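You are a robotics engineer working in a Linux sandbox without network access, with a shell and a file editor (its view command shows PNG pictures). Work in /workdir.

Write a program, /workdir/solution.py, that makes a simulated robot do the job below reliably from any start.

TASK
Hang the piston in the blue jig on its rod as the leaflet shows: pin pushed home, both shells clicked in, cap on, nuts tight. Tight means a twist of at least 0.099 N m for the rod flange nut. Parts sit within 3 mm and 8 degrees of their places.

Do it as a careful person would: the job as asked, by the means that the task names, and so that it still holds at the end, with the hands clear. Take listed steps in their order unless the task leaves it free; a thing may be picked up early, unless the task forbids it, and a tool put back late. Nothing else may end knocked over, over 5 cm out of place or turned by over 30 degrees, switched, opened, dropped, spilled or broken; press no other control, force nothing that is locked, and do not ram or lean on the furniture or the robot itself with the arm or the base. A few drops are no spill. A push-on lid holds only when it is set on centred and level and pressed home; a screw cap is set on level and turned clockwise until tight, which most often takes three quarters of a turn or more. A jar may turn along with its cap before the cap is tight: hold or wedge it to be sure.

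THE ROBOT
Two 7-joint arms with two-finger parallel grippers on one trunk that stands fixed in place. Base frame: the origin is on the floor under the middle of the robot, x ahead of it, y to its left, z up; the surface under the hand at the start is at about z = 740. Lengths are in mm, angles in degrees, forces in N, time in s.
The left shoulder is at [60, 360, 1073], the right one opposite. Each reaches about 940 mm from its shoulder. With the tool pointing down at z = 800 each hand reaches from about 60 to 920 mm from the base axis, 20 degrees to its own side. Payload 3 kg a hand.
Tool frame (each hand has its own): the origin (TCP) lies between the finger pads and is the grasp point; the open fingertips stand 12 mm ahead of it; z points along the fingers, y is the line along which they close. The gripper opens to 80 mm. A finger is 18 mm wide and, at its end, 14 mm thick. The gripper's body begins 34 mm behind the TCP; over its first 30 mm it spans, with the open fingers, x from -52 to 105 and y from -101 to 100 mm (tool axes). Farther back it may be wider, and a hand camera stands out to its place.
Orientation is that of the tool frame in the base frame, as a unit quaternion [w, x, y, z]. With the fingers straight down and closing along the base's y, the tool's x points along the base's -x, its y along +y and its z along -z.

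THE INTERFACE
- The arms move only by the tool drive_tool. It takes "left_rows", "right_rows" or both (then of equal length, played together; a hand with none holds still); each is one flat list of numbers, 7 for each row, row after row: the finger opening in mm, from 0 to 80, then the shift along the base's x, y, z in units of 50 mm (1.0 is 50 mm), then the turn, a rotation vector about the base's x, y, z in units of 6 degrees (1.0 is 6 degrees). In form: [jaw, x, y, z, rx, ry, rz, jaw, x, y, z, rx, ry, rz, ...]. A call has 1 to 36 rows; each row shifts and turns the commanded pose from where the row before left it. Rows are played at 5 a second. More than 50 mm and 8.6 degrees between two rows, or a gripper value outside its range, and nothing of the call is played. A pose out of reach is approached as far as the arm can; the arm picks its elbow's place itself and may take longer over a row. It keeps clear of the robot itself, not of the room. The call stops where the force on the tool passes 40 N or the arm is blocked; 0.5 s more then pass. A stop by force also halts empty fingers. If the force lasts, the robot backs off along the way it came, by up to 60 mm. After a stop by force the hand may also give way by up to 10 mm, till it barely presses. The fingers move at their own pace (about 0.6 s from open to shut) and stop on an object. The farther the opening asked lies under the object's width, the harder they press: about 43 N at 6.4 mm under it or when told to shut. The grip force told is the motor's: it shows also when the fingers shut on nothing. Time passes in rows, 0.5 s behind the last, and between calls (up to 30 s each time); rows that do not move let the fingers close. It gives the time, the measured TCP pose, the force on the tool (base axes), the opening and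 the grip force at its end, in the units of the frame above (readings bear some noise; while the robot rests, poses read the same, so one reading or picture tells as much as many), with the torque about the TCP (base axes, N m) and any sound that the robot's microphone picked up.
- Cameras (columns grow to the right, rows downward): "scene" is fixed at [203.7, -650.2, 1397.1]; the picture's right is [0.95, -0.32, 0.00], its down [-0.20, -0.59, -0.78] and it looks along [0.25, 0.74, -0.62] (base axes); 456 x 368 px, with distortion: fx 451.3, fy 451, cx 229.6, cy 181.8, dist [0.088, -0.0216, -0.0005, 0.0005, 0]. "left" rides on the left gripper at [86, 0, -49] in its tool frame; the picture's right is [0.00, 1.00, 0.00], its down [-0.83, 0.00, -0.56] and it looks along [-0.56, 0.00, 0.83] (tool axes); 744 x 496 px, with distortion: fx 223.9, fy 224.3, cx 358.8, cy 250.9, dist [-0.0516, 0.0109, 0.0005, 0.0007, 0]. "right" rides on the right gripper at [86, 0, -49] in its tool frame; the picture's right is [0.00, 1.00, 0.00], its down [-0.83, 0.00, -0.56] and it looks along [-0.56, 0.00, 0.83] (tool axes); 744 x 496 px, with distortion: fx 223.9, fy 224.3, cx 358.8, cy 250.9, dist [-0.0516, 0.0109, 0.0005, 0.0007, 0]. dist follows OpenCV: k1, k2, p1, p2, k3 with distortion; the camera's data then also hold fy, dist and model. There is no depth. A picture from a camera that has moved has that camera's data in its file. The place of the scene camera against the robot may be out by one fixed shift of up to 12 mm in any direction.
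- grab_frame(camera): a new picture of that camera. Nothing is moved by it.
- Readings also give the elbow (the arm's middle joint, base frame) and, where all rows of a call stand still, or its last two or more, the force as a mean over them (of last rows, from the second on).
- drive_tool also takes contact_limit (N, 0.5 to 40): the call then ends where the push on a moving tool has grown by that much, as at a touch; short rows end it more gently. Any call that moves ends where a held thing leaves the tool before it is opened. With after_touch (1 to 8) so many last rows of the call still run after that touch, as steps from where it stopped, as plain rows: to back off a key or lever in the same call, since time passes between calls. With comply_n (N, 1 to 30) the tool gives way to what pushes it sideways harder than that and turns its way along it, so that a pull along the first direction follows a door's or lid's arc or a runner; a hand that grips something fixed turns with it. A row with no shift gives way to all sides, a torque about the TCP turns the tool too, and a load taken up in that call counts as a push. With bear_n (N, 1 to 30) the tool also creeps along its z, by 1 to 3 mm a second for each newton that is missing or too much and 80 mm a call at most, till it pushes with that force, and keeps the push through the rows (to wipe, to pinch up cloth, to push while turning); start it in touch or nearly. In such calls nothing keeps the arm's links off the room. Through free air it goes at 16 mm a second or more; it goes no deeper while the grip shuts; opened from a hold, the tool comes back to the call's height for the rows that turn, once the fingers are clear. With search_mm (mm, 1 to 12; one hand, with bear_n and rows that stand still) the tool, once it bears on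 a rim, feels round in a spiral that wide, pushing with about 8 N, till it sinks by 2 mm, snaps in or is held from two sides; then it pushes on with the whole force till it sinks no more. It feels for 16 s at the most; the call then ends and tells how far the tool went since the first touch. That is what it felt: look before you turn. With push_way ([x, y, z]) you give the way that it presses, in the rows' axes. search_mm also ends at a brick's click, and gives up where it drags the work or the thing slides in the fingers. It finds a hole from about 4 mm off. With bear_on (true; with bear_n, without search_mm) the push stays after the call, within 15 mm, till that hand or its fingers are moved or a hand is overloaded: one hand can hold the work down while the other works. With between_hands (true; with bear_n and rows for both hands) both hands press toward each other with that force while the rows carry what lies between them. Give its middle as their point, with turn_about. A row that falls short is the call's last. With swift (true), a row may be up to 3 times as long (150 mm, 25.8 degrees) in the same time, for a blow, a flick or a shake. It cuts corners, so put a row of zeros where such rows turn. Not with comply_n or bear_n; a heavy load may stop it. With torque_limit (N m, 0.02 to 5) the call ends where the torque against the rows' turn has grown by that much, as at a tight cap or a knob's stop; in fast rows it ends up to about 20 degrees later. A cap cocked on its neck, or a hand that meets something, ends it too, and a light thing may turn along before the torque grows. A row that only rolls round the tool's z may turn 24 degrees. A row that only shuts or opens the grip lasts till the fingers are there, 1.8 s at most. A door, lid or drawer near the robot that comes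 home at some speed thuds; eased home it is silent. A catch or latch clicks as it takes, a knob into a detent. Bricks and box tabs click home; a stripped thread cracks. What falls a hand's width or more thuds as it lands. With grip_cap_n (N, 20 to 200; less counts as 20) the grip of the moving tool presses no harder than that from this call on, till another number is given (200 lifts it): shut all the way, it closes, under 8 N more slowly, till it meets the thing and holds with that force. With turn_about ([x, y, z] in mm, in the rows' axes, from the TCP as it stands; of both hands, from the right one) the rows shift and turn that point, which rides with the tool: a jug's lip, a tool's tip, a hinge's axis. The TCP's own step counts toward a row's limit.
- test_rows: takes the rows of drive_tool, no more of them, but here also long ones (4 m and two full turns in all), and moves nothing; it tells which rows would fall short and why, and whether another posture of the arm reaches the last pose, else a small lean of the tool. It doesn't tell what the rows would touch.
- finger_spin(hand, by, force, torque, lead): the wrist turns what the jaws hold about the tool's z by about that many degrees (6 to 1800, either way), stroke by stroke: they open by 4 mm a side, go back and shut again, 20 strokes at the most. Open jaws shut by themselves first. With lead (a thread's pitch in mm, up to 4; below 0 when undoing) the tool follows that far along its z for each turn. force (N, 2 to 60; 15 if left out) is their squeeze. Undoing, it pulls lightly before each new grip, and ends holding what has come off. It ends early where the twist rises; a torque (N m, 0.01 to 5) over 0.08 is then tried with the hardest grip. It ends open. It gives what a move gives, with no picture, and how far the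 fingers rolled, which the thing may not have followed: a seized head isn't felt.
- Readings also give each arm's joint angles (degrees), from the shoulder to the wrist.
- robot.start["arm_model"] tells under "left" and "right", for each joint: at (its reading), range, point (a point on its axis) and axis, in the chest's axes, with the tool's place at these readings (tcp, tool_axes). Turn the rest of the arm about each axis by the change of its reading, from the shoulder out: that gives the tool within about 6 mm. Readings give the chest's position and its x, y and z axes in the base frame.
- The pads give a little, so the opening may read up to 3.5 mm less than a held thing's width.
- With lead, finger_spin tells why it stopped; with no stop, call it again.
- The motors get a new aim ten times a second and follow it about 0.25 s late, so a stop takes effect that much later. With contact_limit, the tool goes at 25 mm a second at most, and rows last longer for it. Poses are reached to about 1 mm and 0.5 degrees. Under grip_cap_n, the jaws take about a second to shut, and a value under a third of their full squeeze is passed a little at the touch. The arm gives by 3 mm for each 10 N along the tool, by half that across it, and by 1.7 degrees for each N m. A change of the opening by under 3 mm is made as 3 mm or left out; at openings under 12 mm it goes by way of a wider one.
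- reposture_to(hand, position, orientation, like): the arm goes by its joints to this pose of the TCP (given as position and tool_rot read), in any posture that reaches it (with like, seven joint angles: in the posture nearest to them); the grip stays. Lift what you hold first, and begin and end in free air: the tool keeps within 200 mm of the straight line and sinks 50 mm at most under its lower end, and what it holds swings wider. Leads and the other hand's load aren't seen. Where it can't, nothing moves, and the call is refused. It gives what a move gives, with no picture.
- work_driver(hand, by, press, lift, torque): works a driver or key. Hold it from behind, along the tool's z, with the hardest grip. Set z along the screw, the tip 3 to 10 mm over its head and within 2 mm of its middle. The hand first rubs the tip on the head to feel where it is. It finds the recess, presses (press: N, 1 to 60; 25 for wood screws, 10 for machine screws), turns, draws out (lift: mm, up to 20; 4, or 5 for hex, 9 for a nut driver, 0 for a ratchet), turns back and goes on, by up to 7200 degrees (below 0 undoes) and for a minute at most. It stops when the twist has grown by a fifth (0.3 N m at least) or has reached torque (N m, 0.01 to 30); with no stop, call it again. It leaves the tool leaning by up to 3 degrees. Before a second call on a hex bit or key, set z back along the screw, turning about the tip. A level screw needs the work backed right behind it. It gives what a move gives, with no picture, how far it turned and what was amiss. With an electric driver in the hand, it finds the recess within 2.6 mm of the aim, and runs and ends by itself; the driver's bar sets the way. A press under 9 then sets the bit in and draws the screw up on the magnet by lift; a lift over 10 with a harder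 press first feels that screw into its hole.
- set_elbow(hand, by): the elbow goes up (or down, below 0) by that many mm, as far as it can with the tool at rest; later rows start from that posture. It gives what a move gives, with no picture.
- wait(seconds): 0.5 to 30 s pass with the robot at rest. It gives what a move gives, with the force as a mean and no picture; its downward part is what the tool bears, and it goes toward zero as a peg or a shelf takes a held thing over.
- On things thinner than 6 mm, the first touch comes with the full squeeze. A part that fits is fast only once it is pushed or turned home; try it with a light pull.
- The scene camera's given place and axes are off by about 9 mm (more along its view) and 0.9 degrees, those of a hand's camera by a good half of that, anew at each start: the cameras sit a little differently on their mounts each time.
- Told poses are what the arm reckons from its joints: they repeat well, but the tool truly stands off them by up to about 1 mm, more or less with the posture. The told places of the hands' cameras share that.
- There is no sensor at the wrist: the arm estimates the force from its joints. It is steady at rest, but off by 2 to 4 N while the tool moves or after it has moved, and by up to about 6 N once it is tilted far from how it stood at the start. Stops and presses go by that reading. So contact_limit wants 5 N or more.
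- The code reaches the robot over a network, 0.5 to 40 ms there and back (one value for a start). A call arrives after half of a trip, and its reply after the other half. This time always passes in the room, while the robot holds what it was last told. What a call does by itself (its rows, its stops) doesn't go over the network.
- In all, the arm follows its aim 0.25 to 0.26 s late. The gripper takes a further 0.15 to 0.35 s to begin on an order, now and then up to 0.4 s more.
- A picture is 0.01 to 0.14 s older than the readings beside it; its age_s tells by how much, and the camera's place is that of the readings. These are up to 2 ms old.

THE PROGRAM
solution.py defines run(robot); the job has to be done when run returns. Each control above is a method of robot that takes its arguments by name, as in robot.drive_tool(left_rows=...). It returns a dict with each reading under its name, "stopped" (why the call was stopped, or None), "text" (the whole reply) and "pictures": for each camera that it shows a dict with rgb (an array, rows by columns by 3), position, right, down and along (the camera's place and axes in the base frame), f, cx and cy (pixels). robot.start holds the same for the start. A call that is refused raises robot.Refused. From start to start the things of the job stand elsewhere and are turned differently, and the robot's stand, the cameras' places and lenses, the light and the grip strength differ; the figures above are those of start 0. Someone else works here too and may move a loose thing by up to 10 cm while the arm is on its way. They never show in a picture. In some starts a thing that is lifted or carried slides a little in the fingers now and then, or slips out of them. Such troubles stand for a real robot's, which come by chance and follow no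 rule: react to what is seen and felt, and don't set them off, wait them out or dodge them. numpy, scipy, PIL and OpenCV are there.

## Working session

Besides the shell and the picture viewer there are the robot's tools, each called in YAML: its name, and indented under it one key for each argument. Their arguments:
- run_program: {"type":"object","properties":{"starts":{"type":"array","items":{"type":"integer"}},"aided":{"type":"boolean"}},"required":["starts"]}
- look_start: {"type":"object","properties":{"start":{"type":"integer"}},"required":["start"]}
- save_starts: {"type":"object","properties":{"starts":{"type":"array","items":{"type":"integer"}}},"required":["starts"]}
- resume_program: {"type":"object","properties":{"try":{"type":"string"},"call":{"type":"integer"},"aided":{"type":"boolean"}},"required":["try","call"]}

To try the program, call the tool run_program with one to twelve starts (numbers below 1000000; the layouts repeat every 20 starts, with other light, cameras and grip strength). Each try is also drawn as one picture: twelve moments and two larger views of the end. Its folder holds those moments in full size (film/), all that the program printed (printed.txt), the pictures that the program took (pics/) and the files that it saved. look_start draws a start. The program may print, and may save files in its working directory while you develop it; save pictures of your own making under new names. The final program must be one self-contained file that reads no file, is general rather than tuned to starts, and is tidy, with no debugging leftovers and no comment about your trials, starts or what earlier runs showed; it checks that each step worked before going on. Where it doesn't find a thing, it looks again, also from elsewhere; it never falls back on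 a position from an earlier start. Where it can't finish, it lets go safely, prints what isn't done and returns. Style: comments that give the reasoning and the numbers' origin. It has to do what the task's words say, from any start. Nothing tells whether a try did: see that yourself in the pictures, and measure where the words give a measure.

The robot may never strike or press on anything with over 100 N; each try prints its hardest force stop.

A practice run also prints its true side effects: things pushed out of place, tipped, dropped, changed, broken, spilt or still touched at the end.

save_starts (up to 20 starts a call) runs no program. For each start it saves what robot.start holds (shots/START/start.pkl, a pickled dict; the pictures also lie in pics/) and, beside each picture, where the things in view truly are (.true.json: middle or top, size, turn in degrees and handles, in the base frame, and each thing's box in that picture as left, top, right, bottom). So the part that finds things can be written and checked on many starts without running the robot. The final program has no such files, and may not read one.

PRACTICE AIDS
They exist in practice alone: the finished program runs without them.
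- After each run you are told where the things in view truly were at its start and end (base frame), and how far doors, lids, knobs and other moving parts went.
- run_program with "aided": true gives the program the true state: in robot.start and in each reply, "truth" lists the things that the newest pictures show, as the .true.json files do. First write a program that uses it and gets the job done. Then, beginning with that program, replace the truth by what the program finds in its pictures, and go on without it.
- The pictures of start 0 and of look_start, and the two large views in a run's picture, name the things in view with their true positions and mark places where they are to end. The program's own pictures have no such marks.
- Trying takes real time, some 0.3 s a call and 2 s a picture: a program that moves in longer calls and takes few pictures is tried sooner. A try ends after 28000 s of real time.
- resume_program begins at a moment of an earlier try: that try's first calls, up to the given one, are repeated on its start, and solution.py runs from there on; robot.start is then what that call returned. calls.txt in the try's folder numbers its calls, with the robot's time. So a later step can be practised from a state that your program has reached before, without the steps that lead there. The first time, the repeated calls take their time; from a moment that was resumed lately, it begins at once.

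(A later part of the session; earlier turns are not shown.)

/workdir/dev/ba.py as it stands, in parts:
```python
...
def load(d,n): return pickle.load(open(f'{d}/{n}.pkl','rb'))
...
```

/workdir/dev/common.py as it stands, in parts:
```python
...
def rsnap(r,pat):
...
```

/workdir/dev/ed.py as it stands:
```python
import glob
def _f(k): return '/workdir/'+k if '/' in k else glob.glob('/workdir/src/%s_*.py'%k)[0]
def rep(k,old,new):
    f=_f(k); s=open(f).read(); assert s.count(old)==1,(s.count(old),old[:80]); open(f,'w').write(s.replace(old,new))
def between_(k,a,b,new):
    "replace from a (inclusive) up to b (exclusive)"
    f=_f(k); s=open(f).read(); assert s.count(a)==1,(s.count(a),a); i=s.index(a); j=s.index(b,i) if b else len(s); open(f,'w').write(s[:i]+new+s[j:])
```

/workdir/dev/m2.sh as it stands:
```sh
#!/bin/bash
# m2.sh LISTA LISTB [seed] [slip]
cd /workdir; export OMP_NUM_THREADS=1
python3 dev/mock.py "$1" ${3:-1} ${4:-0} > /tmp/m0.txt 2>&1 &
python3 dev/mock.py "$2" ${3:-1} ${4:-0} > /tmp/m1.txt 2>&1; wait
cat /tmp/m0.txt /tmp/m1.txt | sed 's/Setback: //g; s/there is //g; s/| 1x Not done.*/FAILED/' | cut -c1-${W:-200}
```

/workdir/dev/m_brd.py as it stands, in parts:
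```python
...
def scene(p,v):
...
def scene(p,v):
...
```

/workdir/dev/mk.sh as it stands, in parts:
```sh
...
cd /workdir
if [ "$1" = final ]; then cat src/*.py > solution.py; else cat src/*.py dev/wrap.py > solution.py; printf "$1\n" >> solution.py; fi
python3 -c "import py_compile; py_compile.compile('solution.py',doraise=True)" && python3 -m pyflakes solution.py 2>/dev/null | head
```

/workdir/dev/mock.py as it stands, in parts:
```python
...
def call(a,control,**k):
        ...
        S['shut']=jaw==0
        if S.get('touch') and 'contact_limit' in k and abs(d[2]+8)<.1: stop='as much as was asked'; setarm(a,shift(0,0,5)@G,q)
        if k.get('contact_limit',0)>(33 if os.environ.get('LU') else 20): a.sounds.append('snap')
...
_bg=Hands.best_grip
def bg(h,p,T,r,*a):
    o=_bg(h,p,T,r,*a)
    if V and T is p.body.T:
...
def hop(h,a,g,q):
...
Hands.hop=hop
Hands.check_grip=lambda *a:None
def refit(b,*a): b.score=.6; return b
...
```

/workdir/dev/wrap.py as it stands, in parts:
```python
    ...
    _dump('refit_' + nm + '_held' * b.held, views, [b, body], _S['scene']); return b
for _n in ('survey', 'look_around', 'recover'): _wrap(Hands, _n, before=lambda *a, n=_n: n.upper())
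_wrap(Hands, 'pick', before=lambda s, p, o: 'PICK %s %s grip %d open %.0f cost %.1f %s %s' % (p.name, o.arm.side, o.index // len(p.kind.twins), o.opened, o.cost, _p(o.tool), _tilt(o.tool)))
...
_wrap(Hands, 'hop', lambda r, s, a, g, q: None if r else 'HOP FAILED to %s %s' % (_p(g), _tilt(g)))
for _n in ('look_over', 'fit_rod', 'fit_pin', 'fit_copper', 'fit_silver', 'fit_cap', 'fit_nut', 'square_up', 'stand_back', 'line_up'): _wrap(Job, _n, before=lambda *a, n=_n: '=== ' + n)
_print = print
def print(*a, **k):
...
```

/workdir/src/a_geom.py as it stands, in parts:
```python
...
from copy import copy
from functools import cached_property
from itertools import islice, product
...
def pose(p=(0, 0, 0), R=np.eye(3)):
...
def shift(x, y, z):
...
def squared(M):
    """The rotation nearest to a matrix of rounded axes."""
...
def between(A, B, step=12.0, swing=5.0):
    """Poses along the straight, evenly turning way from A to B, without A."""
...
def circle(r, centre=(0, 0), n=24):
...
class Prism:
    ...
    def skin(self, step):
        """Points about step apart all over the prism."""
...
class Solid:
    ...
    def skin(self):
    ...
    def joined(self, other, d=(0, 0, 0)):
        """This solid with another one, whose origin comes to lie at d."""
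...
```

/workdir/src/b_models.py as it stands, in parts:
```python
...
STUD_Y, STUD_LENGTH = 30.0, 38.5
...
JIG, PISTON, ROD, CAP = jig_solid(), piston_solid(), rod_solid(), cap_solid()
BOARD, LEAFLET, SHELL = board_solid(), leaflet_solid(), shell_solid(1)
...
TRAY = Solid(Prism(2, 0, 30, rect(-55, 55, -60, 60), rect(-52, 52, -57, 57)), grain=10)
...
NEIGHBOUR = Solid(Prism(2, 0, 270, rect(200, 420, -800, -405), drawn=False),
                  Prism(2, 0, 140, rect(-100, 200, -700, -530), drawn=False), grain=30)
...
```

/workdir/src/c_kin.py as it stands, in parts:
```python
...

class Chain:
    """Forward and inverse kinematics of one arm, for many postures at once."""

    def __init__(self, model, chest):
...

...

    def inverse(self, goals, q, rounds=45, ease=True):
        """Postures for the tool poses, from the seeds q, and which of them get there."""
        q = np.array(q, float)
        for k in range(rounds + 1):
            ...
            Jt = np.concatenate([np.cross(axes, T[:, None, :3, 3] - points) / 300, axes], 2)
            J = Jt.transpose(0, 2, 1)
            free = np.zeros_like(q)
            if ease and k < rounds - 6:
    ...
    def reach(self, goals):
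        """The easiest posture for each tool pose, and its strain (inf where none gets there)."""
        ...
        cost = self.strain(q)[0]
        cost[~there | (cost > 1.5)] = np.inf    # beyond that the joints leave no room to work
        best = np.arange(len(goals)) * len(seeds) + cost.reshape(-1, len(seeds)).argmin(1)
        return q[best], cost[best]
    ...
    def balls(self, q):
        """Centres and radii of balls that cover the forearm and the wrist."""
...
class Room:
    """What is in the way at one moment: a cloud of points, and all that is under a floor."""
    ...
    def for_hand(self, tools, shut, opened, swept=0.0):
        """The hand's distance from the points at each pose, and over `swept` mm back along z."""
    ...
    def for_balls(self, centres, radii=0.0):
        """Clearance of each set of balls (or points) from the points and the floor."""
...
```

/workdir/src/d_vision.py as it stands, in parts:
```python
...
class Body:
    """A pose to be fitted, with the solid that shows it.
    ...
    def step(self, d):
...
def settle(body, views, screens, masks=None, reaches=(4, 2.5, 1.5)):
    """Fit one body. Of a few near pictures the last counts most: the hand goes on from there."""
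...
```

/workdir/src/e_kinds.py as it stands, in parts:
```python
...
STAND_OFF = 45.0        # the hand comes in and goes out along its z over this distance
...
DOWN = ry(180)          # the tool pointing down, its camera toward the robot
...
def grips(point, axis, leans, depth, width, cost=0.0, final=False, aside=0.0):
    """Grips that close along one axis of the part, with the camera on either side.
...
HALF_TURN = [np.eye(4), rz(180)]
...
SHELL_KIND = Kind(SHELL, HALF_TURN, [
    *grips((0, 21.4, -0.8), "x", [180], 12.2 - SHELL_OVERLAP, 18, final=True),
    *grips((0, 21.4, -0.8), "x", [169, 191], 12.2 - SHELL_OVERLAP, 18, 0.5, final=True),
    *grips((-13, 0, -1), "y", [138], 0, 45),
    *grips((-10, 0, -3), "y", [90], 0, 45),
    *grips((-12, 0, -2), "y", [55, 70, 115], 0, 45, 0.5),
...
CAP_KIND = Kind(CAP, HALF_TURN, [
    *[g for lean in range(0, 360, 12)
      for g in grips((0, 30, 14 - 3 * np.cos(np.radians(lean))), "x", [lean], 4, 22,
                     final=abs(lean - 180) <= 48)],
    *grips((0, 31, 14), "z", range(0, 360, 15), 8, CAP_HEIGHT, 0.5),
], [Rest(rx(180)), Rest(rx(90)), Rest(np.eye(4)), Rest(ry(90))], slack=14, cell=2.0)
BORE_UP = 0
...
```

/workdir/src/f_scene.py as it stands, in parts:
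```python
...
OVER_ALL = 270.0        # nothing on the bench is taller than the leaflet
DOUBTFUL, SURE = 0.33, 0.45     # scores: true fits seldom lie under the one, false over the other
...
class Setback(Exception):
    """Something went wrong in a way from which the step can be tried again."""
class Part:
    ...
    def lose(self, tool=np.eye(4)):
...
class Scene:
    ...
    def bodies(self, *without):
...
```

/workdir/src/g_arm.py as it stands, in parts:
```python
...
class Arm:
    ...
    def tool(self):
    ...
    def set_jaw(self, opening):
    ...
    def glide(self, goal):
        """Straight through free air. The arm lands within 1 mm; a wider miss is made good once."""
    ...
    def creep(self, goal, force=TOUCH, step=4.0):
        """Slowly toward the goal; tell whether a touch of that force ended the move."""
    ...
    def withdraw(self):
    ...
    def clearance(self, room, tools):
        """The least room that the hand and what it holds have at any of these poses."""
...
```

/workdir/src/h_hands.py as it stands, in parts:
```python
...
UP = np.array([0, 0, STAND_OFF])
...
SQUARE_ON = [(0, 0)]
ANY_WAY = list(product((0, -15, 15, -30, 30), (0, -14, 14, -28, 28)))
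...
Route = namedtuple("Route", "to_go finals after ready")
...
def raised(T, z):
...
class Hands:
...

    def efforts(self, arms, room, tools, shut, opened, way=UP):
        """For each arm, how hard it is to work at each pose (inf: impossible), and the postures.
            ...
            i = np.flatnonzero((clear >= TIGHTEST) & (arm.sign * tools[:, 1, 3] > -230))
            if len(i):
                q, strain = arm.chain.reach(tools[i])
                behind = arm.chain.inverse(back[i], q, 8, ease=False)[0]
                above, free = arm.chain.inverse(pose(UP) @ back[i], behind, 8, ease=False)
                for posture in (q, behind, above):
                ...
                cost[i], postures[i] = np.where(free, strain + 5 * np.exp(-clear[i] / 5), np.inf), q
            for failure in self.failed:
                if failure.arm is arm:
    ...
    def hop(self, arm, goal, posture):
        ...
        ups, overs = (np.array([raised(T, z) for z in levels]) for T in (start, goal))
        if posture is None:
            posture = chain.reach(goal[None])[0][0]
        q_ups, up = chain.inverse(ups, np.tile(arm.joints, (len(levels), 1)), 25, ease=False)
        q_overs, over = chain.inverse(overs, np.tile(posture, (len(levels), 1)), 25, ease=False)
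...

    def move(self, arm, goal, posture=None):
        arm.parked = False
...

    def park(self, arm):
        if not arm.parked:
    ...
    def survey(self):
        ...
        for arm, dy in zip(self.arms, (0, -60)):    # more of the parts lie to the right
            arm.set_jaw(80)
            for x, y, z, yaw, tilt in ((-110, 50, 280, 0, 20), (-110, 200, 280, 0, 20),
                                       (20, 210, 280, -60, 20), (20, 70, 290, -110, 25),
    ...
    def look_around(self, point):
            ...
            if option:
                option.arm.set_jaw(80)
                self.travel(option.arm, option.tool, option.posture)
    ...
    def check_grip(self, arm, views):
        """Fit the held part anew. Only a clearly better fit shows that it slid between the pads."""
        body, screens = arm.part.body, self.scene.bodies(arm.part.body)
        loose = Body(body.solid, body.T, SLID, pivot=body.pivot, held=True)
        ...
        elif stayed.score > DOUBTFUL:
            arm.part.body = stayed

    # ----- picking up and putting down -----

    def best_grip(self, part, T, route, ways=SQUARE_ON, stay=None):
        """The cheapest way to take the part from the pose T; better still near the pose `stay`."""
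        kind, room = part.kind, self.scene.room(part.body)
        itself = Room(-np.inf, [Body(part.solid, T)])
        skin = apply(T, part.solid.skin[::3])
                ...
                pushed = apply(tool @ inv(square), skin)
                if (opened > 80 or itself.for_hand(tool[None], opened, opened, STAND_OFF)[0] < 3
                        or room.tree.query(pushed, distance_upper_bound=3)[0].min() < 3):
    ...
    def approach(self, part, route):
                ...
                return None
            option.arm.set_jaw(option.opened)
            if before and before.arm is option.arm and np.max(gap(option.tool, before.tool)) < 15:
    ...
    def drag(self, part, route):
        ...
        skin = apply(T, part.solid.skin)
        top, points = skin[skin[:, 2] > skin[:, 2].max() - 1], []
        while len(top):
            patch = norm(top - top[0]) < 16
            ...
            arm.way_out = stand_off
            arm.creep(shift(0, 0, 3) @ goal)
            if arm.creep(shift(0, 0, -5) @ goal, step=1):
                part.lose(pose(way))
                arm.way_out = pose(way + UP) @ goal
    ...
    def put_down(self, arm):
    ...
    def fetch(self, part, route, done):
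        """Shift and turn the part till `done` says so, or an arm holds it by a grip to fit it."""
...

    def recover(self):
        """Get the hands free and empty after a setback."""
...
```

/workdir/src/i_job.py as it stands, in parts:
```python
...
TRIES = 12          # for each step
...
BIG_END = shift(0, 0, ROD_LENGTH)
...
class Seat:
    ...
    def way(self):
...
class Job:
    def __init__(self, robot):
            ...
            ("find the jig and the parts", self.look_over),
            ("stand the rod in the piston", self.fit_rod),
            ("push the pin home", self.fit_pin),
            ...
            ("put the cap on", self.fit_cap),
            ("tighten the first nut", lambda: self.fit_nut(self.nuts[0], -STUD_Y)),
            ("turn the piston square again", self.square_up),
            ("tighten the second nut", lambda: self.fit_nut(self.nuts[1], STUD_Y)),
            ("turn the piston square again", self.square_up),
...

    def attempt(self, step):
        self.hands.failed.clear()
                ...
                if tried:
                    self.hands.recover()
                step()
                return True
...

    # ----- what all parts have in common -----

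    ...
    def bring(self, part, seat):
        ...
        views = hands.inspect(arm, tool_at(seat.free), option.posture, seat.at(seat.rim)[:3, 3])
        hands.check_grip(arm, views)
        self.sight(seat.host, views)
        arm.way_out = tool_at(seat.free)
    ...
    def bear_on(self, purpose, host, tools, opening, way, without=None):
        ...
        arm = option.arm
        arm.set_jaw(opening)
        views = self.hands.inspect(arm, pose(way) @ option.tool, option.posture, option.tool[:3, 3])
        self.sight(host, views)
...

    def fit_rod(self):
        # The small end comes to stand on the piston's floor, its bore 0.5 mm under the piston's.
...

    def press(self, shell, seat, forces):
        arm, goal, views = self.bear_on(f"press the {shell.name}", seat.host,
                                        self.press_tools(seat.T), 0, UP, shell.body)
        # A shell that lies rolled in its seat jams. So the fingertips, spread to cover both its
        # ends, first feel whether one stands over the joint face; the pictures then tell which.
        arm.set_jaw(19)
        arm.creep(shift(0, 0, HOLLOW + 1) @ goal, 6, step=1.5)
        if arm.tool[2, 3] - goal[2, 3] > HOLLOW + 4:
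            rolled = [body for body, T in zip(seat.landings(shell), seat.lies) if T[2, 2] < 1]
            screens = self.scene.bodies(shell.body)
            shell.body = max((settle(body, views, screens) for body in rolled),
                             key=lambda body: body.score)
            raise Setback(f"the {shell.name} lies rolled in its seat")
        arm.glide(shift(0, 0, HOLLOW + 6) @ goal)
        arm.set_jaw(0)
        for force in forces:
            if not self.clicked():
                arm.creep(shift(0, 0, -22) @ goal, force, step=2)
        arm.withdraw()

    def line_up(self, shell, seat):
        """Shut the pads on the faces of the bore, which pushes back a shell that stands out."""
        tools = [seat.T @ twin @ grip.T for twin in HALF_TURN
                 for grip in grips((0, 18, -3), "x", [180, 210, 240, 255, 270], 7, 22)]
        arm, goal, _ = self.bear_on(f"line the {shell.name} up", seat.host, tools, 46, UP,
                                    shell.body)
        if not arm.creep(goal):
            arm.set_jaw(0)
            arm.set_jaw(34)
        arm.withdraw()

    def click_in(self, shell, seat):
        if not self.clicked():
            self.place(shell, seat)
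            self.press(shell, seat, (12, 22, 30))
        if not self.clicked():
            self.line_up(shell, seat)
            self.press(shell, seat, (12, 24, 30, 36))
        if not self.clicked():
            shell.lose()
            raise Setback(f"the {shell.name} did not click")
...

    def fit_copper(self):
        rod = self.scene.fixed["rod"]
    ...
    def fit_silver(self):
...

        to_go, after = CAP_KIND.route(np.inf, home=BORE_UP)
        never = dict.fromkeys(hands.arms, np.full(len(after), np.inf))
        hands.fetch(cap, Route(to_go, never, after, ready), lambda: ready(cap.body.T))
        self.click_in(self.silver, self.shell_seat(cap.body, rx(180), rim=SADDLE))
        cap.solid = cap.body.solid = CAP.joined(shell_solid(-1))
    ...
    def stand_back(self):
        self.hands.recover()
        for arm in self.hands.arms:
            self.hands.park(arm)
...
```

```bash
cd /workdir && YAW=139 WHY=12 timeout 300 python3 dev/mock.py "[17]" 1 | cut -c1-210 | head -24
```

```text
17 calls 422 26s rr pr pr DRAG cr cr cr sr* sl cl cl fl sl* sl worst 1.5 | 
      WHY copper shell [119. -47.   9.] yaw [-103.   39.  103.] 28
      WHY  g42 [767, -10, 759] t0 y19 | at 14.7 leaflet | swept 14.7 leaflet | up 16.1 jig | backup 16.1 jig | strain [0.5, 0.2] balls [-5, -22]
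      WHY  g50 [760, -11, 758] t30 y-11 | at -0.1 leaflet | swept -0.5 leaflet | up 10.9 leaflet | backup -0.5 leaflet | strain [inf, inf] balls [18, 36]
      WHY  g6 [761, 10, 762] t48 y139 | at -4.5 jig | swept -4.5 jig | up -4.5 jig | backup -4.5 jig | strain [1.2, 0.2] balls [-44, -44]
      WHY  g8 [763, 9, 759] t0 y139 | at -4.5 leaflet | swept -4.5 leaflet | up 1.2 leaflet | backup 8.8 leaflet | strain [0.8, 0.3] balls [-18, -22]
      WHY  g12 [762, 9, 761] t20 y139 | at -4.5 leaflet | swept -4.5 leaflet | up -4.5 leaflet | backup -4.5 leaflet | strain [inf, inf] balls [12, 22]
      WHY  g13 [762, 9, 761] t20 y-41 | at -4.5 leaflet | swept -4.5 leaflet | up -3.6 leaflet | backup 1.1 leaflet | strain [inf, inf] balls [11, 27]
      WHY  g9 [763, 9, 759] t0 y-41 | at -4.5 piston | swept -4.5 piston | up -0.1 rod | backup -0.1 rod | strain [0.2, 0.4] balls [-10, -20]
      WHY  g11 [762, 9, 761] t35 y-41 | at -4.5 leaflet | swept -4.5 leaflet | up -4.5 leaflet | backup -4.5 leaflet | strain [inf, inf] balls [6, 40]
      WHY  g23 [782, 14, 758] t30 y-71 | at -4.5 leaflet | swept -4.5 leaflet | up -4.5 leaflet | backup -4.5 leaflet | strain [inf, inf] balls [1, 40]
      WHY  g24 [781, 18, 759] t0 y109 | at -4.5 leaflet | swept -4.5 leaflet | up -4.5 leaflet | backup -4.5 leaflet | strain [inf, inf] balls [-18, -19]
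      WHY  g25 [781, 18, 759] t0 y-71 | at -4.5 leaflet | swept -4.5 leaflet | up -4.5 leaflet | backup -4.5 leaflet | strain [0.4, inf] balls [-10, -23]
      WHY  g26 [779, 21, 758] t30 y109 | at -4.5 leaflet | swept -4.5 leaflet | up -4.5 leaflet | backup -4.5 rod | strain [0.7, inf] balls [-41, -22]
      WHY dragged copper shell [-55. -23.   0.] right [726, -46, 770] t0 y140 1.7
```

```bash
cd /workdir && W=150 python3 dev/l.py 031_start37 "=== fit_copper" | cut -c1-150 | tail -n +76 | grep -v "LOOK_AROUND\|APPROACH" | head -34; W=170 python3 dev/l.py 031_start33 "=== fit" "fell short" | tail -8;  W=170 python3 dev/l.py 031_start29 "=== fit_silver" "no longer" | tail -14; W=170 python3 dev/l.py 031_start32 "APPROACH second nut" "PICK" 
```

```text
  locate copper shell half (25,25): [791.3,14.5,751.1] up [0,0.21,0.98] sc0.50 err [-0.3,0.5,-0.1] tilt 11 yaw -65.0
 DRAG copper shell
  locate copper shell half (25,25): [790.6,15.3,751.1] up [0,0.21,0.98] sc0.71 err [0.4,-0.3,-0.1] tilt 11 yaw -65.0
  #414 r drive<8> [809.8,-31.5,783.8] w 80.0
  #415 r drive<8> [809.8,-31.4,775.7] w 80.0
  locate copper shell half (25,25): [796.3,16.9,751] up [0,0.19,0.98] sc0.42 err [-5.3,-1.9,0] tilt 11 yaw -65.0
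  locate copper shell half (25,25): [792.4,16.6,750.9] up [0,0.15,0.99] sc0.66 err [-1.4,-1.6,0.1] tilt 11 yaw -65.0
 PICK copper shell right grip 4 open 64 cost 32.3 [771.7,-7.4,764.6] tilt 20 yaw -171
  #462 r drive<8> [772.4,-7.5,765.2] w 64.0
  #463 r drive [772.5,-6.5,768.3] w 0.8
PRINT Setback: the fingers missed the copper shell
RECOVER
=== fit_copper
  locate copper shell half (25,25): [793.6,17.5,751] up [0,0.2,0.98] sc0.79 err [0.4,-0.5,0] tilt 11 yaw 9.0
 DRAG copper shell
  locate copper shell half (25,25): [793.7,17.1,751.1] up [0,0.21,0.98] sc0.72 err [0.3,-0.1,-0.1] tilt 11 yaw 9.0
  #482 r drive<8> [797.9,-48,783.7] w 79.7
  #483 r drive<8> [797.6,-48,775.4] w 79.7
  locate copper shell half (25,25): [795,13,751] up [0,0.2,0.98] sc0.52 err [-1,3,0] tilt 11 yaw 9.0
 DRAG copper shell
  locate copper shell half (25,25): [793.8,16.2,751] up [0,0.18,0.98] sc0.77 err [0.2,-0.2,0] tilt 11 yaw 9.0
  #528 r drive<8> [796.1,-49.6,783.6] w 79.7
  #529 r drive<8> [796.2,-49.1,775.3] w 79.7
  locate copper shell half (25,25): [794.7,15.2,751] up [0,0.19,0.98] sc0.59 err [-0.7,0.8,0] tilt 11 yaw 9.0
 DRAG copper shell
  locate copper shell half (25,25): [795.2,14.9,751] up [0,0.19,0.98] sc0.53 err [-1.2,1.1,0] tilt 11 yaw 9.0
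  #559 l drive<8> [800,82.7,780.9] w 80.0
  #560 l drive<8> [800.3,82.5,773.6] w 80.0
  locate copper shell half (25,25): [793.9,18.6,751] up [0,0.18,0.98] sc0.47 err [0.1,-1.6,0] tilt 11 yaw 9.0
 DRAG copper shell
  locate copper shell half (25,25): [794.5,17.8,750.8] up [0,0.14,0.99] sc0.43 err [-0.5,-0.8,0.2] tilt 11 yaw 9.0
  #578 l drive<8> [800.5,84.5,781.2] w 80.0
  #579 l drive<8> [800.3,84.9,773.1] w 80.0
  locate copper shell half (25,25): [794.1,19.1,750.8] up [0,0.12,0.99] sc0.54 err [-0.1,-2.1,0.2] tilt 11 yaw 9.0
 PUT DOWN cap
  drop cost 11.9 at [578.7,202.9,778.5] tool tilt 90 yaw 30 up [0,1,0]
  slid? 0.69 [-0.2,0,0.5] -0.0
  refit cap held sc0.70 moved [0.3,0,0.2] [0,-0.2,0] at [592.2,209.8,824.6] err [-1.2,0.2,0.4] tilt 90 yaw -60.0
  #310 l drive<8> [583.4,205.7,812.6] w 22.1
  #311 l drive<8> [584.2,206.2,807.3] w 22.1 T8
 APPROACH cap to_go [21.2 11.2 11.2 21.7]
PRINT Setback: the left arm fell short
  #219 r drive<8> [502.5,-57.5,758.3] w 35.8
  #220 r drive [502.5,-57.6,758.3] w 22.0
 PUT DOWN cap
  drop cost 0.1 at [429.4,149.6,768] tool tilt 48 yaw 130 up [0,0,-1]
  slid? 0.72 [-0.4,0,1.2] 1.0
  refit cap held sc0.72 moved [0.3,0,0.6] [0,0.6,0] at [429.2,148.9,799] err [1.8,0.1,0] tilt 0 yaw -140.0
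  #230 r drive<8> [408.7,175.4,762.7] w 22.0
  #231 r drive<8> [408.6,175.6,758.3] w 22.0 T8
 APPROACH silver shell to_go [24.7 14.2 27.7]
  locate silver shell half (25,25): NONE err [-46.7,-78.6,0] tilt 90 yaw 60.0
  locate silver shell half (130,130): [544.6,-63.8,756.6] up [-0.69,0.07,0.72] sc0.47 LEAN err [-145.6,-153.2,-7.6] tilt 90 yaw 60.0
  locate silver shell half (25,25): NONE err [-145.6,-153.2,-7.6] tilt 90 yaw 60.0
  locate silver shell half (130,130): NONE err [-145.6,-153.2,-7.6] tilt 90 yaw 60.0
PRINT Setback: the silver shell is no longer where it was seen
 APPROACH second nut to_go [12.9 23.9 34.9]
  locate second nut half (25,25): NONE err [40.6,30.5,0] tilt 0 yaw 8.0
  locate second nut half (130,130): NONE err [40.6,30.5,0] tilt 0 yaw 8.0
PRINT Setback: the second nut is no longer where it was seen
RECOVER
=== fit_nut
 LOOK_AROUND
 locate second nut half (150,150): [805,-324.1,746] up [0,0,1] sc0.53 err [0,0.1,0] tilt 0 yaw 5.0
 APPROACH second nut to_go [12.9 23.9 34.9]
  locate second nut half (25,25): [806.1,-322.9,746] up [0,0,1] sc0.53 err [-1.1,-1.1,0] tilt 0 yaw 5.0
 PICK second nut right grip 1 open 29 cost 12.2 [806.1,-322.9,755.2] tilt 0 yaw 95
```

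```bash
cd /workdir && cp -r src dev/src_bak3 && python3 - <<'E'
exec(open('/workdir/dev/ed.py').read())
rep('c','''    def inverse(self, goals, q, rounds=45, ease=True):
        """Postures for the tool poses, from the seeds q, and which of them get there."""
''','''    def inverse(self, goals, q, rounds=45, ease=True, joints=7):
        """Postures for the tool poses, from the seeds q, and which of them get there.

        With `ease` the elbow drifts to where the strain is least. Only the first `joints` move.
        """
''')
rep('c','''            J = Jt.transpose(0, 2, 1)
''','''            Jt[:, joints:] = 0
            J = Jt.transpose(0, 2, 1)
''')
between_('h','''            if len(i):
                q, strain = arm.chain.reach''','''            for failure in self.failed''','''            if len(i):
                postures[i], strain = self.postures(arm.chain, room, tools[i])
                cost[i] = strain + 5 * np.exp(-clear[i] / 5)
''')
rep('h','''    def efforts(self, arms''','''    def postures(self, chain, room, tools):
        """For each pose, a posture with room for the wrist, also as it backs off, and its strain."""
        easiest, reached = chain.reach(tools)
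        postures, strain = easiest.copy(), np.full(len(tools), np.inf)
        # Another angle of the last joint swings the wrist round the tool, out of something's way.
        for swing in (0, 25, -25, 50, -50):
            i = np.flatnonzero(np.isfinite(reached) & np.isinf(strain))
            if len(i):
                back = tools[i] @ shift(0, 0, -STAND_OFF)
                q, free = chain.inverse(tools[i], easiest[i] + swing * np.eye(7)[6],
                                        15 * bool(swing), ease=False, joints=6)
                behind = chain.inverse(back, q, 8, ease=False)[0]
                above, there = chain.inverse(pose(UP) @ back, behind, 8, ease=False)
                free &= there & (chain.strain(q)[0] < UTMOST)
                for posture in (q, behind, above):
                    free &= room.for_balls(*chain.balls(posture)) > 10
                cost = (2 * chain.strain(q)[0] + chain.strain(above)[0]) / 3 + abs(swing) / 20
                postures[i], strain[i] = q, np.where(free, cost, np.inf)
        return postures, strain

    def efforts(self, arms''')
rep('c','''        cost[~there | (cost > 1.5)] = np.inf    # beyond that the joints leave no room to work
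''','''        cost[~there | (cost > UTMOST)] = np.inf
''')
rep('c','''

class Chain:''','''
UTMOST = 1.5    # at a greater strain the joints leave no room to work


class Chain:''')
# opening the jaws only where there is room
rep('h','''    def park(self, arm):''','''    def spread(self, arm, opening):
        """Set the jaws of an empty hand; from higher up, if they would meet something here."""
        room = self.scene.room()
        for _ in range(3):
            now, then = room.for_hand(np.array([arm.aim] * 2), arm.width, [arm.width, opening])
            if opening > arm.width and then < min(now - 0.5, 8):
                arm.glide(pose(UP / 2) @ arm.aim)
        arm.set_jaw(opening)

    def park(self, arm):''')
rep('h','''            arm.set_jaw(80)
            for x, y, z''','''            self.spread(arm, 80)
            for x, y, z''')
rep('h','option.arm.set_jaw(80)','self.spread(option.arm, 80)')
rep('h','option.arm.set_jaw(option.opened)','self.spread(option.arm, option.opened)')
rep('h','''        arm.set_jaw(80)
        stand_off''','''        self.spread(arm, 80)
        stand_off''')
rep('i','''        arm.set_jaw(opening)
        views''','''        self.hands.spread(arm, opening)
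        views''')
# thin end grips
rep('h','''                if (opened > 80 or itself''','''                # A shell's thin end would be pushed aside, or stay askew between the pads.
                if (kind is SHELL_KIND and kind.final[k] or opened > 80
                        or itself''')
# held score
rep('h','''        """Fit the held part anew. Only a clearly better fit shows that it slid between the pads."""
''','''        """Fit the held part anew, and tell whether it is seen to hang in a way that the pads allow.

        Only a clearly better fit shows that it slid between them.
        """
''')
rep('h','''            arm.part.body = stayed
''','''            arm.part.body = stayed
        return max(slid.score, stayed.score) > 0.8 * DOUBTFUL     # the fingers hide much of it
''')
rep('i','''        hands.check_grip(arm, views)
''','''        if not hands.check_grip(arm, views):
            raise Setback(f"the {part.name} hangs askew in the fingers")
''')
# drag
rep('h','''        top, points = skin[skin[:, 2] > skin[:, 2].max() - 1], []
''','''        # The finger has to bear over what the part stands on, or that would only rock.
        plan = (skin @ part.body.frame)[:, :2]
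        foot = plan[skin[:, 2] < skin[:, 2].min() + 1]
        top = skin[((plan > foot.min(0) - 2) & (plan < foot.max(0) + 2)).all(1)]
        top, points = top[top[:, 2] > top[:, 2].max() - 1], []
''')
rep('h','''            arm.creep(shift(0, 0, 3) @ goal)
            if arm.creep(shift(0, 0, -5) @ goal, step=1):
''','''            # The arm gives by 3 mm for 10 N, so it is sent well under the part's top.
            if arm.creep(shift(0, 0, 3) @ goal) or arm.creep(shift(0, 0, -9) @ goal, step=1):
''')
between_('i','    def press(self','    def fit_copper','''    def press(self, shell, seat, forces):
        arm, goal, views = self.bear_on(f"press the {shell.name}", seat.host,
                                        self.press_tools(seat.T), 0, UP, shell.body)
        # A shell that lies rolled or askew jams. So the fingertips, spread to cover both its ends,
        # first feel whether one stands over the joint face; the pictures then tell which.
        arm.set_jaw(19)
        arm.creep(shift(0, 0, HOLLOW + 1) @ goal, 6, step=1.5)
        if arm.tool[2, 3] - goal[2, 3] > HOLLOW + 4:
            rolled = [body for body, T in zip(seat.landings(shell), seat.lies) if T[2, 2] < 1]
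            screens = self.scene.bodies(shell.body)
            shell.body = max((settle(body, views, screens) for body in rolled),
                             key=lambda body: body.score)
        else:
            shell.body = seat.landings(shell)[0]
            arm.glide(shift(0, 0, HOLLOW + 6) @ goal)
            arm.set_jaw(0)
            for force in forces:
                if not self.clicked():
                    arm.creep(shift(0, 0, -22) @ goal, force, step=2)
        arm.withdraw()

    def line_up(self, shell, seat):
        """Shut the pads on the faces of the bore, which pushes back a shell that stands out."""
        tools = [seat.T @ twin @ grip.T for twin in HALF_TURN
                 for grip in grips((0, 18, -3), "x", [180, 210, 240, 255, 270], 7, 22)]
        arm, goal, _ = self.bear_on(f"line the {shell.name} up", seat.host, tools, 54, UP,
                                    shell.body)
        if not arm.creep(goal):
            arm.set_jaw(0)
            arm.set_jaw(34)
        arm.withdraw()

    def click_in(self, shell, seat):
        if not self.clicked():
            self.place(shell, seat)
            self.press(shell, seat, (12, 22, 30))
        if not self.clicked():
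            self.line_up(shell, seat)
            self.press(shell, seat, (12, 24, 30, 36))
        if not self.clicked():
            if seat.holds(shell):
                shell.lose()
            raise Setback(f"the {shell.name} did not click")
        self.scene.loose.remove(shell)

''')
rep('dev/mock.py','Hands.check_grip=lambda *a:None','Hands.check_grip=lambda *a:True')
E
grep -n "def efforts" -A34 src/h_hands.py | tail -18; YAW=139 timeout 300 python3 dev/mock.py "[17]" 1 | cut -c1-210 | head -24
```

```text
76-            # Far over on the other side an arm would meet the parked one.
77-            i = np.flatnonzero((clear >= TIGHTEST) & (arm.sign * tools[:, 1, 3] > -230))
78-            if len(i):
79-                postures[i], strain = self.postures(arm.chain, room, tools[i])
80-                cost[i] = strain + 5 * np.exp(-clear[i] / 5)
81-            for failure in self.failed:
82-                if failure.arm is arm:
83-                    cost += [3 * (np.max(gap(T, failure.tool)) < 10) for T in tools]
84-            result[arm] = cost, postures
85-        return result
86-
87-    def easiest(self, room, tools, costs, shut, opened, way=UP):
88-        """The cheapest option, or None. `costs` has each pose's own cost for each arm."""
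89-        shut, opened = (np.broadcast_to(x, len(tools)) for x in (shut, opened))
90-        costs = {arm: np.broadcast_to(cost, len(tools)) + 0.4 * arm.parked
91-                 for arm, cost in costs.items()}
92-        untried, best = np.min(list(costs.values()), 0), None
93-        untried[hand_height(tools, opened) - room.floor < TIGHTEST] = np.inf
17 calls 124 9s rr pr pr DRAG worst 1.3 | 1x ~^^^^^^^^^^^^^ | 1x   File "/workdir/src/i_job.py", line 170, in place | 1x     arm = self.bring(part, seat) | 1x   File "/workdir/src/i_job.py", line 139, in bring 
      WHY copper shell [119. -47.   9.] yaw [-103.   39.  103.] 28
```

```bash
cd /workdir && YAW=139 V=1 timeout 300 python3 dev/mock.py "[17]" 1 2>&1 | tail -12 | cut -c1-900; sed -n 22,50p src/h_hands.py | head -5; tail -4 dev/mock.py
```

```text
PICK pin right grip 3 cost 25.5 [721, -84, 765] t20 y148
 best pin [-110. -250.    9.] right 96 13.5 [567, -210, 757] t20 y160
 best pin [-110. -250.    9.] right 96 13.5 [567, -210, 757] t20 y160
 best pin [-110. -250.    9.] right 96 12.0 [567, -210, 757] t20 y160
PICK pin right grip 2 cost 12.0 [567, -210, 757] t20 y160
CHOSE fit the pin right 22 cost 2.8 [600, 54, 790] t36 y10 [ 63.  52. -23.  89. -22.  51.  57.]
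CHOSE push the pin right 0 cost 3.4 [604, 70, 790] t27 y-0 [ 24.  46.  16. 100. -69.  28.  93.]
 best copper shell [119. -47.   9.] None
WHY copper shell [119. -47.   9.] yaw [-103.   39.  103.] 28
 best copper shell [119. -47.   9.] None
17 calls 124 10s rr pr pr DRAG worst 1.3 | 1x ~^^^^^^^^^^^^^ | 1x   File "/workdir/src/i_job.py", line 170, in place | 1x     arm = self.bring(part, seat) | 1x   File "/workdir/src/i_job.py", line 139, in bring | 1x     arm = hands.fetch(part, self.route_to(part, seat), lambda: seat.ho | 1x   File "/workdir/src/h_hands.py", line 475, in fetch | 1x     self.drag(part, route) | 1x     ~~~~~~~~~^^^^^^^^^^^^^ | 1x   File "/workdir/dev/mock.py", line 55, in drag | 1x     log('WHY dragged',p.name,(p.last-m).round(),h.chosen.arm.side,tl(h | 1x                               ~~~~~~^~ | 1x TypeError: unsupported operand type(s) for -: 'NoneType' and 'float'
      WHY copper shell [119. -47.   9.] yaw [-103.   39.  103.] 28
    """The tool pose that puts the camera there, the tool tilted forward by `tilt`."""
    return pose(point) @ rz(yaw) @ ry(tilt) @ DOWN @ shift(-86, 0, 49)


def raised(T, z):
    except Exception: out.write(traceback.format_exc()[-600:])
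    msgs=[l for l in out.getvalue().splitlines() if 'slip' not in l]; cnt={m:msgs.count(m) for m in msgs}
    print(s,'calls',S['calls'],'%.0fs'%(time.time()-t0),' '.join(S['picks']),'worst %.1f'%S['worst'],'|',' | '.join('%dx %s'%(c,m[:70]) for m,c in cnt.items() if not m.startswith('Done')),flush=True)
    for l in [l for l in L if l.startswith(('HOPFAIL','SHORT','REPOST'))][:3]+[l for l in L if l.startswith('WHY')]: print('     ',l)
```

```bash
cd /workdir && sed -i 's/abs(d\[2\]+8)<.1/abs(d[2]+12)<.1/; s/setarm(a,shift(0,0,5)@G,q)/setarm(a,shift(0,0,9)@G,q)/' dev/mock.py && cat > dev/o1.py <<'E'
exec(open('/workdir/dev/common.py').read())
st=pickle.load(open('/workdir/shots/0/start.pkl','rb'))
chest=pose(st["chest position"],squared(np.array(st["chest axes"]).T)); ch={s[0]:Chain(st['arm_model'][s],chest) for s in('left','right')}
vs,bs,os_=rsnap('031_start37','0*_loc_copper_shell')
SOL={'jig':JIG,'piston':PISTON,'board':BOARD,'tray':TRAY,'leaflet':LEAFLET,'neighbour':NEIGHBOUR}
for b in os_:
    if b.name in SOL: b.solid=SOL[b.name]
    if b.name=='rod': b.T=shift(651,50,783)
room=Room(740,os_); tool=(bs[0].T@SHELL_KIND.grips[84])[None]; print(tool[0].round(2))
for s,c in ch.items():
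    e,r=c.reach(tool); print(s,e.round(),r)
    for sw in (0,25,-25,50,-50,75,-75):
        q,ok=c.inverse(tool,e+sw*np.eye(7)[6],15*bool(sw),ease=False,joints=6)
        back=tool@shift(0,0,-45); b=c.inverse(back,q,8,ease=False)[0]; a,th=c.inverse(pose(UP)@back,b,8,ease=False)
        C,R=c.balls(q); d=room.tree.query(C[0])[0]-R
        print(sw,q.round(),ok,th,'strain %.1f'%c.strain(q)[0][0],[round(room.for_balls(*c.balls(p))[0]) for p in (q,b,a)],d.argmin(),C[0,d.argmin()].round())
E
python3 dev/o1.py
```

```text
[[ -0.95  -0.33   0.   767.02]
 [ -0.33   0.95  -0.    -9.31]
 [ -0.    -0.    -1.   759.  ]
 [  0.     0.     0.     1.  ]]
l [[28. 80. -0. 34.  0. 66. 47.]] [0.46]
0 [[28. 80. -0. 34.  0. 66. 47.]] [ True] [ True] strain 0.5 [-6, 31, 40] 0 [689.  31. 966.]
25 [[ -4.  89.  71.  52. -79.  74.  72.]] [False] [ True] strain 1.2 [-15, 25, 40] 5 [648.  40. 970.]
-25 [[ 59.  89. -71.  52.  79.  74.  22.]] [False] [ True] strain 1.1 [-7, 28, 40] 0 [648. -11. 972.]
50 [[-23.  78.  70.  69. -84.  67.  97.]] [False] [ True] strain 1.1 [40, 25, 40] 5 [ 664.  166. 1023.]
-50 [[ 78.  78. -69.  69.  84.  67.  -3.]] [False] [ True] strain 0.6 [40, 28, 40] 7 [ 646. -125.  976.]
75 [[-31.  71.  67.  78. -85.  59. 114.]] [False] [ True] strain 1.9 [40, 25, 40] 7 [ 791.  216. 1022.]
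-75 [[ 89.  67. -67.  80.  85.  56. -28.]] [False] [ True] strain 0.4 [40, 28, 40] 7 [ 576. -169. 1043.]
r [[26. 74.  2. 46. -2. 60.  8.]] [0.21]
0 [[26. 74.  2. 46. -2. 60.  8.]] [ True] [ True] strain 0.2 [-22, 22, 40] 5 [656.  15. 966.]
25 [[ -7.  90.  72.  54. -80.  75.  33.]] [False] [ True] strain 1.1 [22, 30, 40] 5 [649. -55. 965.]
-25 [[ 58.  94. -81.  54.  90.  78. -17.]] [False] [ True] strain 1.6 [-6, 29, 40] 5 [662.  45. 977.]
50 [[-24.  73.  61.  72. -75.  62.  58.]] [False] [ True] strain 0.4 [40, 30, 40] 7 [ 792. -193.  956.]
-50 [[ 79.  86. -78.  71.  94.  72. -42.]] [False] [ True] strain 1.0 [-27, 29, 40] 7 [659.  95. 952.]
75 [[-37.  61.  58.  82. -75.  50.  83.]] [False] [ True] strain 0.5 [28, 29, 40] 7 [ 791. -306. 1033.]
-75 [[ 95.  73. -78.  83.  96.  60. -67.]] [False] [ True] strain 0.6 [40, 28, 40] 7 [ 568.  166. 1071.]
```

```bash
cd /workdir && python3 - <<'E'
exec(open('/workdir/dev/ed.py').read())
rep('h','''    def best_grip(self, part, T, route, ways=SQUARE_ON, stay=None):''','''    def best_grip(self, part, T, route, ways=SQUARE_ON, stay=None, room=None):''')
rep('h','''        kind, room = part.kind, self.scene.room(part.body)
        itself''','''        kind, room = part.kind, room or self.scene.room(part.body)
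        itself''')
between_('h','''    def recover(self):''',None,'''    def lay_out(self, part, to_go, after, ready):
        """Shift and turn the part till `ready` holds of its pose on the bench."""
        never = dict.fromkeys(self.arms, np.full(len(after), np.inf))
        self.fetch(part, Route(to_go, never, after, ready), lambda: ready(part.body.T))

    def recover(self):
        """Get the hands free and empty, should a setback have left them otherwise."""
        for arm in self.arms:
            arm.withdraw()
            if arm.part:
                self.put_down(arm)
''')
between_('i','    def attempt(self','    # ----- what all','''    def attempt(self, step, tries=None):
        hands = self.hands
        hands.chosen, hands.failed = None, []
        hands.sounds.clear()
        for _ in range(tries or TRIES):
            try:
                hands.recover()
                step()
                return True
            except Setback as setback:
                print(f"Setback: {setback}")
                if hands.chosen:
                    hands.failed.append(hands.chosen)
        return False

''')
rep('i','''        to_go, after = CAP_KIND.route(np.inf, home=BORE_UP)
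        never = dict.fromkeys(hands.arms, np.full(len(after), np.inf))
        hands.fetch(cap, Route(to_go, never, after, ready), lambda: ready(cap.body.T))
''','''        hands.lay_out(cap, *CAP_KIND.route(np.inf, home=BORE_UP), ready)
''')
rep('i','''            ("stand the rod in''','''            ("move the parts that lie close to the jig", self.make_room),
            ("stand the rod in''')
rep('i','''    def fit_rod(self):''','''    def make_room(self):
        """Move the parts that the standing rod would hem in, while they can still be reached."""
        scene, hands = self.scene, self.hands
        work = Body(ROD.joined(CAP, BIG_END[:3, 3]), scene.fixed["piston"].T)
        later = Room(scene.floor, [work, *scene.fixed.values()])

        def move(part):
            finals = np.where(part.kind.final, 0, np.inf)
            to_go, after = part.kind.route(finals)
            route = Route(to_go, dict.fromkeys(hands.arms, finals), after, None)
            hands.lay_out(part, to_go, after,
                          lambda T: hands.best_grip(part, T, route, ANY_WAY, room=later))

        for part in scene.loose:
            if part.body and part is not self.rod:
                # A part that stays where it is gets another chance when its turn comes.
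                self.attempt(partial(move, part), tries=3)

    def fit_rod(self):''')
rep('i','''        self.hands.recover()
        for arm in self.hands.arms:''','''        for arm in self.hands.arms:''')
rep('i','''lambda: self.fit_nut(self.nuts[0], -STUD_Y))''','''partial(self.fit_nut, self.nuts[0], -STUD_Y))''')
rep('i','''lambda: self.fit_nut(self.nuts[1], STUD_Y))''','''partial(self.fit_nut, self.nuts[1], STUD_Y))''')
rep('a','from functools import cached_property','from functools import cached_property, partial')
rep('dev/mock.py','def bg(h,p,T,r,*a):\n    o=_bg(h,p,T,r,*a)','def bg(h,p,T,r,*a,**k):\n    o=_bg(h,p,T,r,*a,**k)\n    if k:\n        if not o and T is p.body.T: S["picks"].append("(early)")\n        return o')
rep('dev/wrap.py',"('survey', 'look_around', 'recover')","('survey', 'look_around')")
rep('dev/wrap.py',"'look_over', 'fit_rod'","'look_over', 'make_room', 'fit_rod'")
E
time dev/m2.sh "[17,11,5,8,3,7]" "[14,9,12,16,19,2]" 3 | grep -v WHY
```

```text
17 calls 385 27s (early) (early) cr rr pr pr cl cl sl sl sl cl cl fl sl* sl worst 1.3 | 
11 calls 382 24s (early) (early) cr* rr pr cr cr cr sr sr sr cr cr fr sr worst 1.6 | 
5 calls 81 13s (early) (early) sl* rl worst 1.3 | 6x no clear way for the left arm FAILED
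      HOPFAIL left [593, 50, 863] t58 y180 [  16.   79.   23.   27.    5.  127. -147.] -> [472, -83, 815] t27 y-143 [ 14.  44.  43. 109. -70.  61. -45.]
      HOPFAIL left [593, 50, 863] t58 y180 [  16.   79.   23.   27.    5.  127. -147.] -> [420, 200, 1080] t0 y-0 None
      HOPFAIL left [593, 50, 863] t58 y180 [  16.   79.   23.   27.    5.  127. -147.] -> [300, 660, 990] t0 y-0 None
8 calls 369 27s (early) (early) fl* rr pr cl cl cl sr* sr cr cl fl sl worst 1.2 | 
3 calls 410 25s rr pl cl cr cr sr sr sl cl cl fr fr sr* worst 1.5 | 
7 calls 371 21s rr pl cl cl cl cl* sr sr cr cr fl sl worst 1.4 | 
14 calls 390 26s (early) (early) DRAG rr pl cl cl cl sl sr sr cr cr fr sr worst 1.5 | 
9 calls 394 20s rr* rl pr cr cr cr cr* sl sl cl cl fl sl worst 1.8 | 
12 calls 363 17s rl pr cr cr sr* sr sr cr cr fr sr worst 2.4 | 
16 calls 355 18s rr pr cl cl cr sr* sr cr cr fl sl worst 1.9 | 
19 calls 374 21s rr pr pr cr cr cr sr sl cl cl fl sl sl worst 1.8 | 
2 calls 430 26s rr rr pl cl* cl cl sl sr sr cl cl fl sl worst 2.2 | 1x no clear way for the left arm
      HOPFAIL left [490, 277, 841] t42 y-150 [ -34.   30.   37.  124.    6.   68. -149.] -> [408, 255, 818] t90 y140 [  55.   33.   -7.  164. -126.   97.   16.]
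      HOPFAIL left [420, 200, 1080] t0 y-0 [ 10. -28.  13. 145.   7.  63.  18.] -> [408, 255, 818] t90 y140 [  55.   33.   -7.  164. -126.   97.   16.]
real	2m17.641s
user	4m20.680s
sys	0m4.569s
```

```bash
cd /workdir && python3 - <<'E'
exec(open('/workdir/dev/ed.py').read())
between_('h','    def move(self, arm, goal','    def spread','''    def doorstep(self, arm, T, posture):
        """A pose and posture beside T from which the arm can rise over everything, or None."""
        room, chain = self.scene.room(), arm.chain
        steps = np.array([shift(x, y, z) @ T for r in (70, 140) for z in (0, 40)
                          for x, y in circle(r, n=8)])
        tops = np.array([raised(step, room.floor + OVER_ALL) for step in steps])
        q, there = chain.inverse(steps, np.tile(posture, (len(steps), 1)), 25, ease=False)
        q_tops, rises = chain.inverse(tops, q, 25, ease=False)
        least = min(8, arm.clearance(room, T[None]) - 1)
        for k in np.argsort(chain.strain(q)[0] + chain.strain(q_tops)[0]):
            tools = np.vstack([between(T, steps[k]), between(steps[k], tops[k], 25)])
            if (there[k] and rises[k] and arm.clearance(room, tools) > least
                    and room.for_balls(*chain.balls(np.linspace(posture, q[k], 6))).min() > 8):
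                return steps[k], q[k]
        return None

    def move(self, arm, goal, posture=None):
        """Hop there; else by way of a pose in the open, with a step aside at either end."""
        arm.parked = False
        if posture is None:
            posture = arm.chain.reach(goal[None])[0][0]
        if self.hop(arm, goal, posture):
            return
        neutral = shift(420, arm.sign * 200, 1080) @ DOWN
        in_the_open = neutral, arm.chain.reach(neutral[None])[0][0]
        if not self.hop(arm, *in_the_open) and (out := self.doorstep(arm, arm.aim, arm.joints)):
            arm.glide(out[0])
            self.hop(arm, *in_the_open)
        if not self.hop(arm, goal, posture):
            door = self.doorstep(arm, goal, posture)
            if not (door and self.hop(arm, *door)):
                raise Setback(f"there is no clear way for the {arm.side} arm")
            arm.glide(goal)

''')
rep('h','''        if posture is None:
            posture = chain.reach(goal[None])[0][0]
        q_ups''','''        q_ups''')
E
time dev/m2.sh "[5,2,4]" "[14,0,17]" 3 | grep -v WHY;  dev/m2.sh "[5,2,4]" "[14,0,17]" 4 | grep -v WHY
```

```text
5 calls 420 26s (early) (early) sl* rl pl pl cr cr cr sr sl cl cl fr sr worst 2.5 | 1x the left arm fell short
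      HOPFAIL left [593, 50, 863] t58 y180 [  16.   79.   23.   27.    5.  127. -147.] -> [472, -83, 815] t27 y-143 [ 14.  44.  43. 109. -70.  61. -45.]
      HOPFAIL left [593, 50, 863] t58 y180 [  16.   79.   23.   27.    5.  127. -147.] -> [420, 200, 1080] t0 y-0 [ 10. -28.  13. 145.   7.  63.  18.]
      HOPFAIL left [634, 266, 841] t42 y-170 [ -19.   55.   34.   78.  -12.   94. -154.] -> [555, 286, 818] t90 y105 [  80.   75.  -51.  150. -159.  101.   57.]
2 calls 432 25s rr rr pl cl* cl cl sl sr sr cl cl fl sl worst 2.2 | 
      HOPFAIL left [490, 277, 841] t42 y-150 [ -34.   30.   37.  124.    6.   68. -149.] -> [408, 255, 818] t90 y140 [  55.   33.   -7.  164. -126.   97.   16.]
      HOPFAIL left [420, 200, 1080] t0 y-0 [ 10. -28.  13. 145.   7.  63.  18.] -> [408, 255, 818] t90 y140 [  55.   33.   -7.  164. -126.   97.   16.]
4 calls 351 15s rl pr cr cr cr sr sr cr cl fr sl worst 1.2 | 
      HOPFAIL right [750, -21, 953] t0 y90 [ 22.  49.   6.  62.  -5.  69. -62.] -> [744, 0, 953] t50 y-140 [  28.   48.  -15.   74. -107.  -26.  -77.]
      HOPFAIL right [420, -200, 1080] t0 y-0 [ 10. -28.  13. 145.   7.  63.  18.] -> [744, 0, 953] t50 y-140 [  28.   48.  -15.   74. -107.  -26.  -77.]
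14 calls 390 26s (early) (early) DRAG rr pl cl cl cl sl sr sr cr cr fr sr worst 1.5 | 
0 calls 336 17s rr pr pr cr cr sl sl cl cl fl sl worst 1.4 | 
      HOPFAIL right [464, -245, 802] t20 y-120 [ -32.   27.   48.  138.  -47.   50. -185.] -> [413, 29, 800] t36 y-30 [ 79.  41. -28. 107.  -1.  66.  88.]
17 calls 385 26s (early) (early) cr rr pr pr cl cl sl sl sl cl cl fl sl* sl worst 1.3 | 
5 calls 422 25s (early) (early) sl* rl pl pl cr cr cr sl sl cl cl fr sr worst 2.5 | 1x the left arm fell short
      HOPFAIL left [593, 50, 863] t58 y180 [  16.   79.   23.   27.    5.  127. -147.] -> [472, -83, 815] t27 y-143 [ 14.  44.  43. 109. -70.  61. -45.]
      HOPFAIL left [593, 50, 863] t58 y180 [  16.   79.   23.   27.    5.  127. -147.] -> [420, 200, 1080] t0 y-0 [ 10. -28.  13. 145.   7.  63.  18.]
      HOPFAIL left [634, 266, 841] t42 y-170 [ -19.   55.   34.   78.  -12.   94. -154.] -> [555, 286, 818] t90 y105 [  80.   75.  -51.  150. -159.  101.   57.]
2 calls 396 21s rr rr pl cl cl cl sl sl sl cl cl fl sl worst 2.5 | 
4 calls 371 16s rl pr cr cr cr sr sr cr cl fr sl worst 1.2 | 
      HOPFAIL right [750, -21, 953] t0 y90 [ 22.  49.   6.  62.  -5.  69. -62.] -> [744, 0, 953] t50 y-140 [  28.   48.  -15.   74. -107.  -26.  -77.]
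      HOPFAIL right [420, -200, 1080] t0 y-0 [ 10. -28.  13. 145.   7.  63.  18.] -> [744, 0, 953] t50 y-140 [  28.   48.  -15.   74. -107.  -26.  -77.]
14 calls 407 24s (early) (early) DRAG rr pl cl cl cl sl sr sr cl cl fr sr worst 1.7 | 
      SHORT left [400, 2, 791] t31 y8 [ 57.  30.   1. 147.  34. -28.  26.]
      SHORT left [400, 2, 791] t31 y8 [ 56.  30.   2. 147.  35. -28.  26.]
      SHORT left [400, 2, 791] t31 y8 [ 55.  30.   3. 147.  36. -28.  25.]
0 calls 342 18s rr pr pr cr cr sr sr cl* cl fl sl worst 1.4 | 
      HOPFAIL right [464, -245, 802] t20 y-120 [ -32.   27.   48.  138.  -47.   50. -185.] -> [413, 29, 800] t36 y-30 [ 79.  41. -28. 107.  -1.  66.  88.]
17 calls 405 30s (early) (early) cr rr pr pr cr cr sr sr sl cl cl fl sl* sl worst 1.6 | 1x the left arm fell short
      SHORT left [653, 300, 804] t90 y153 [-17.  94.  19.  25.  41. 131.  52.]
      SHORT left [653, 300, 804] t90 y-171 [-18.  94.  23.  26.  37. 130.  52.]
real	1m9.776s
user	2m12.957s
sys	0m2.514s
```

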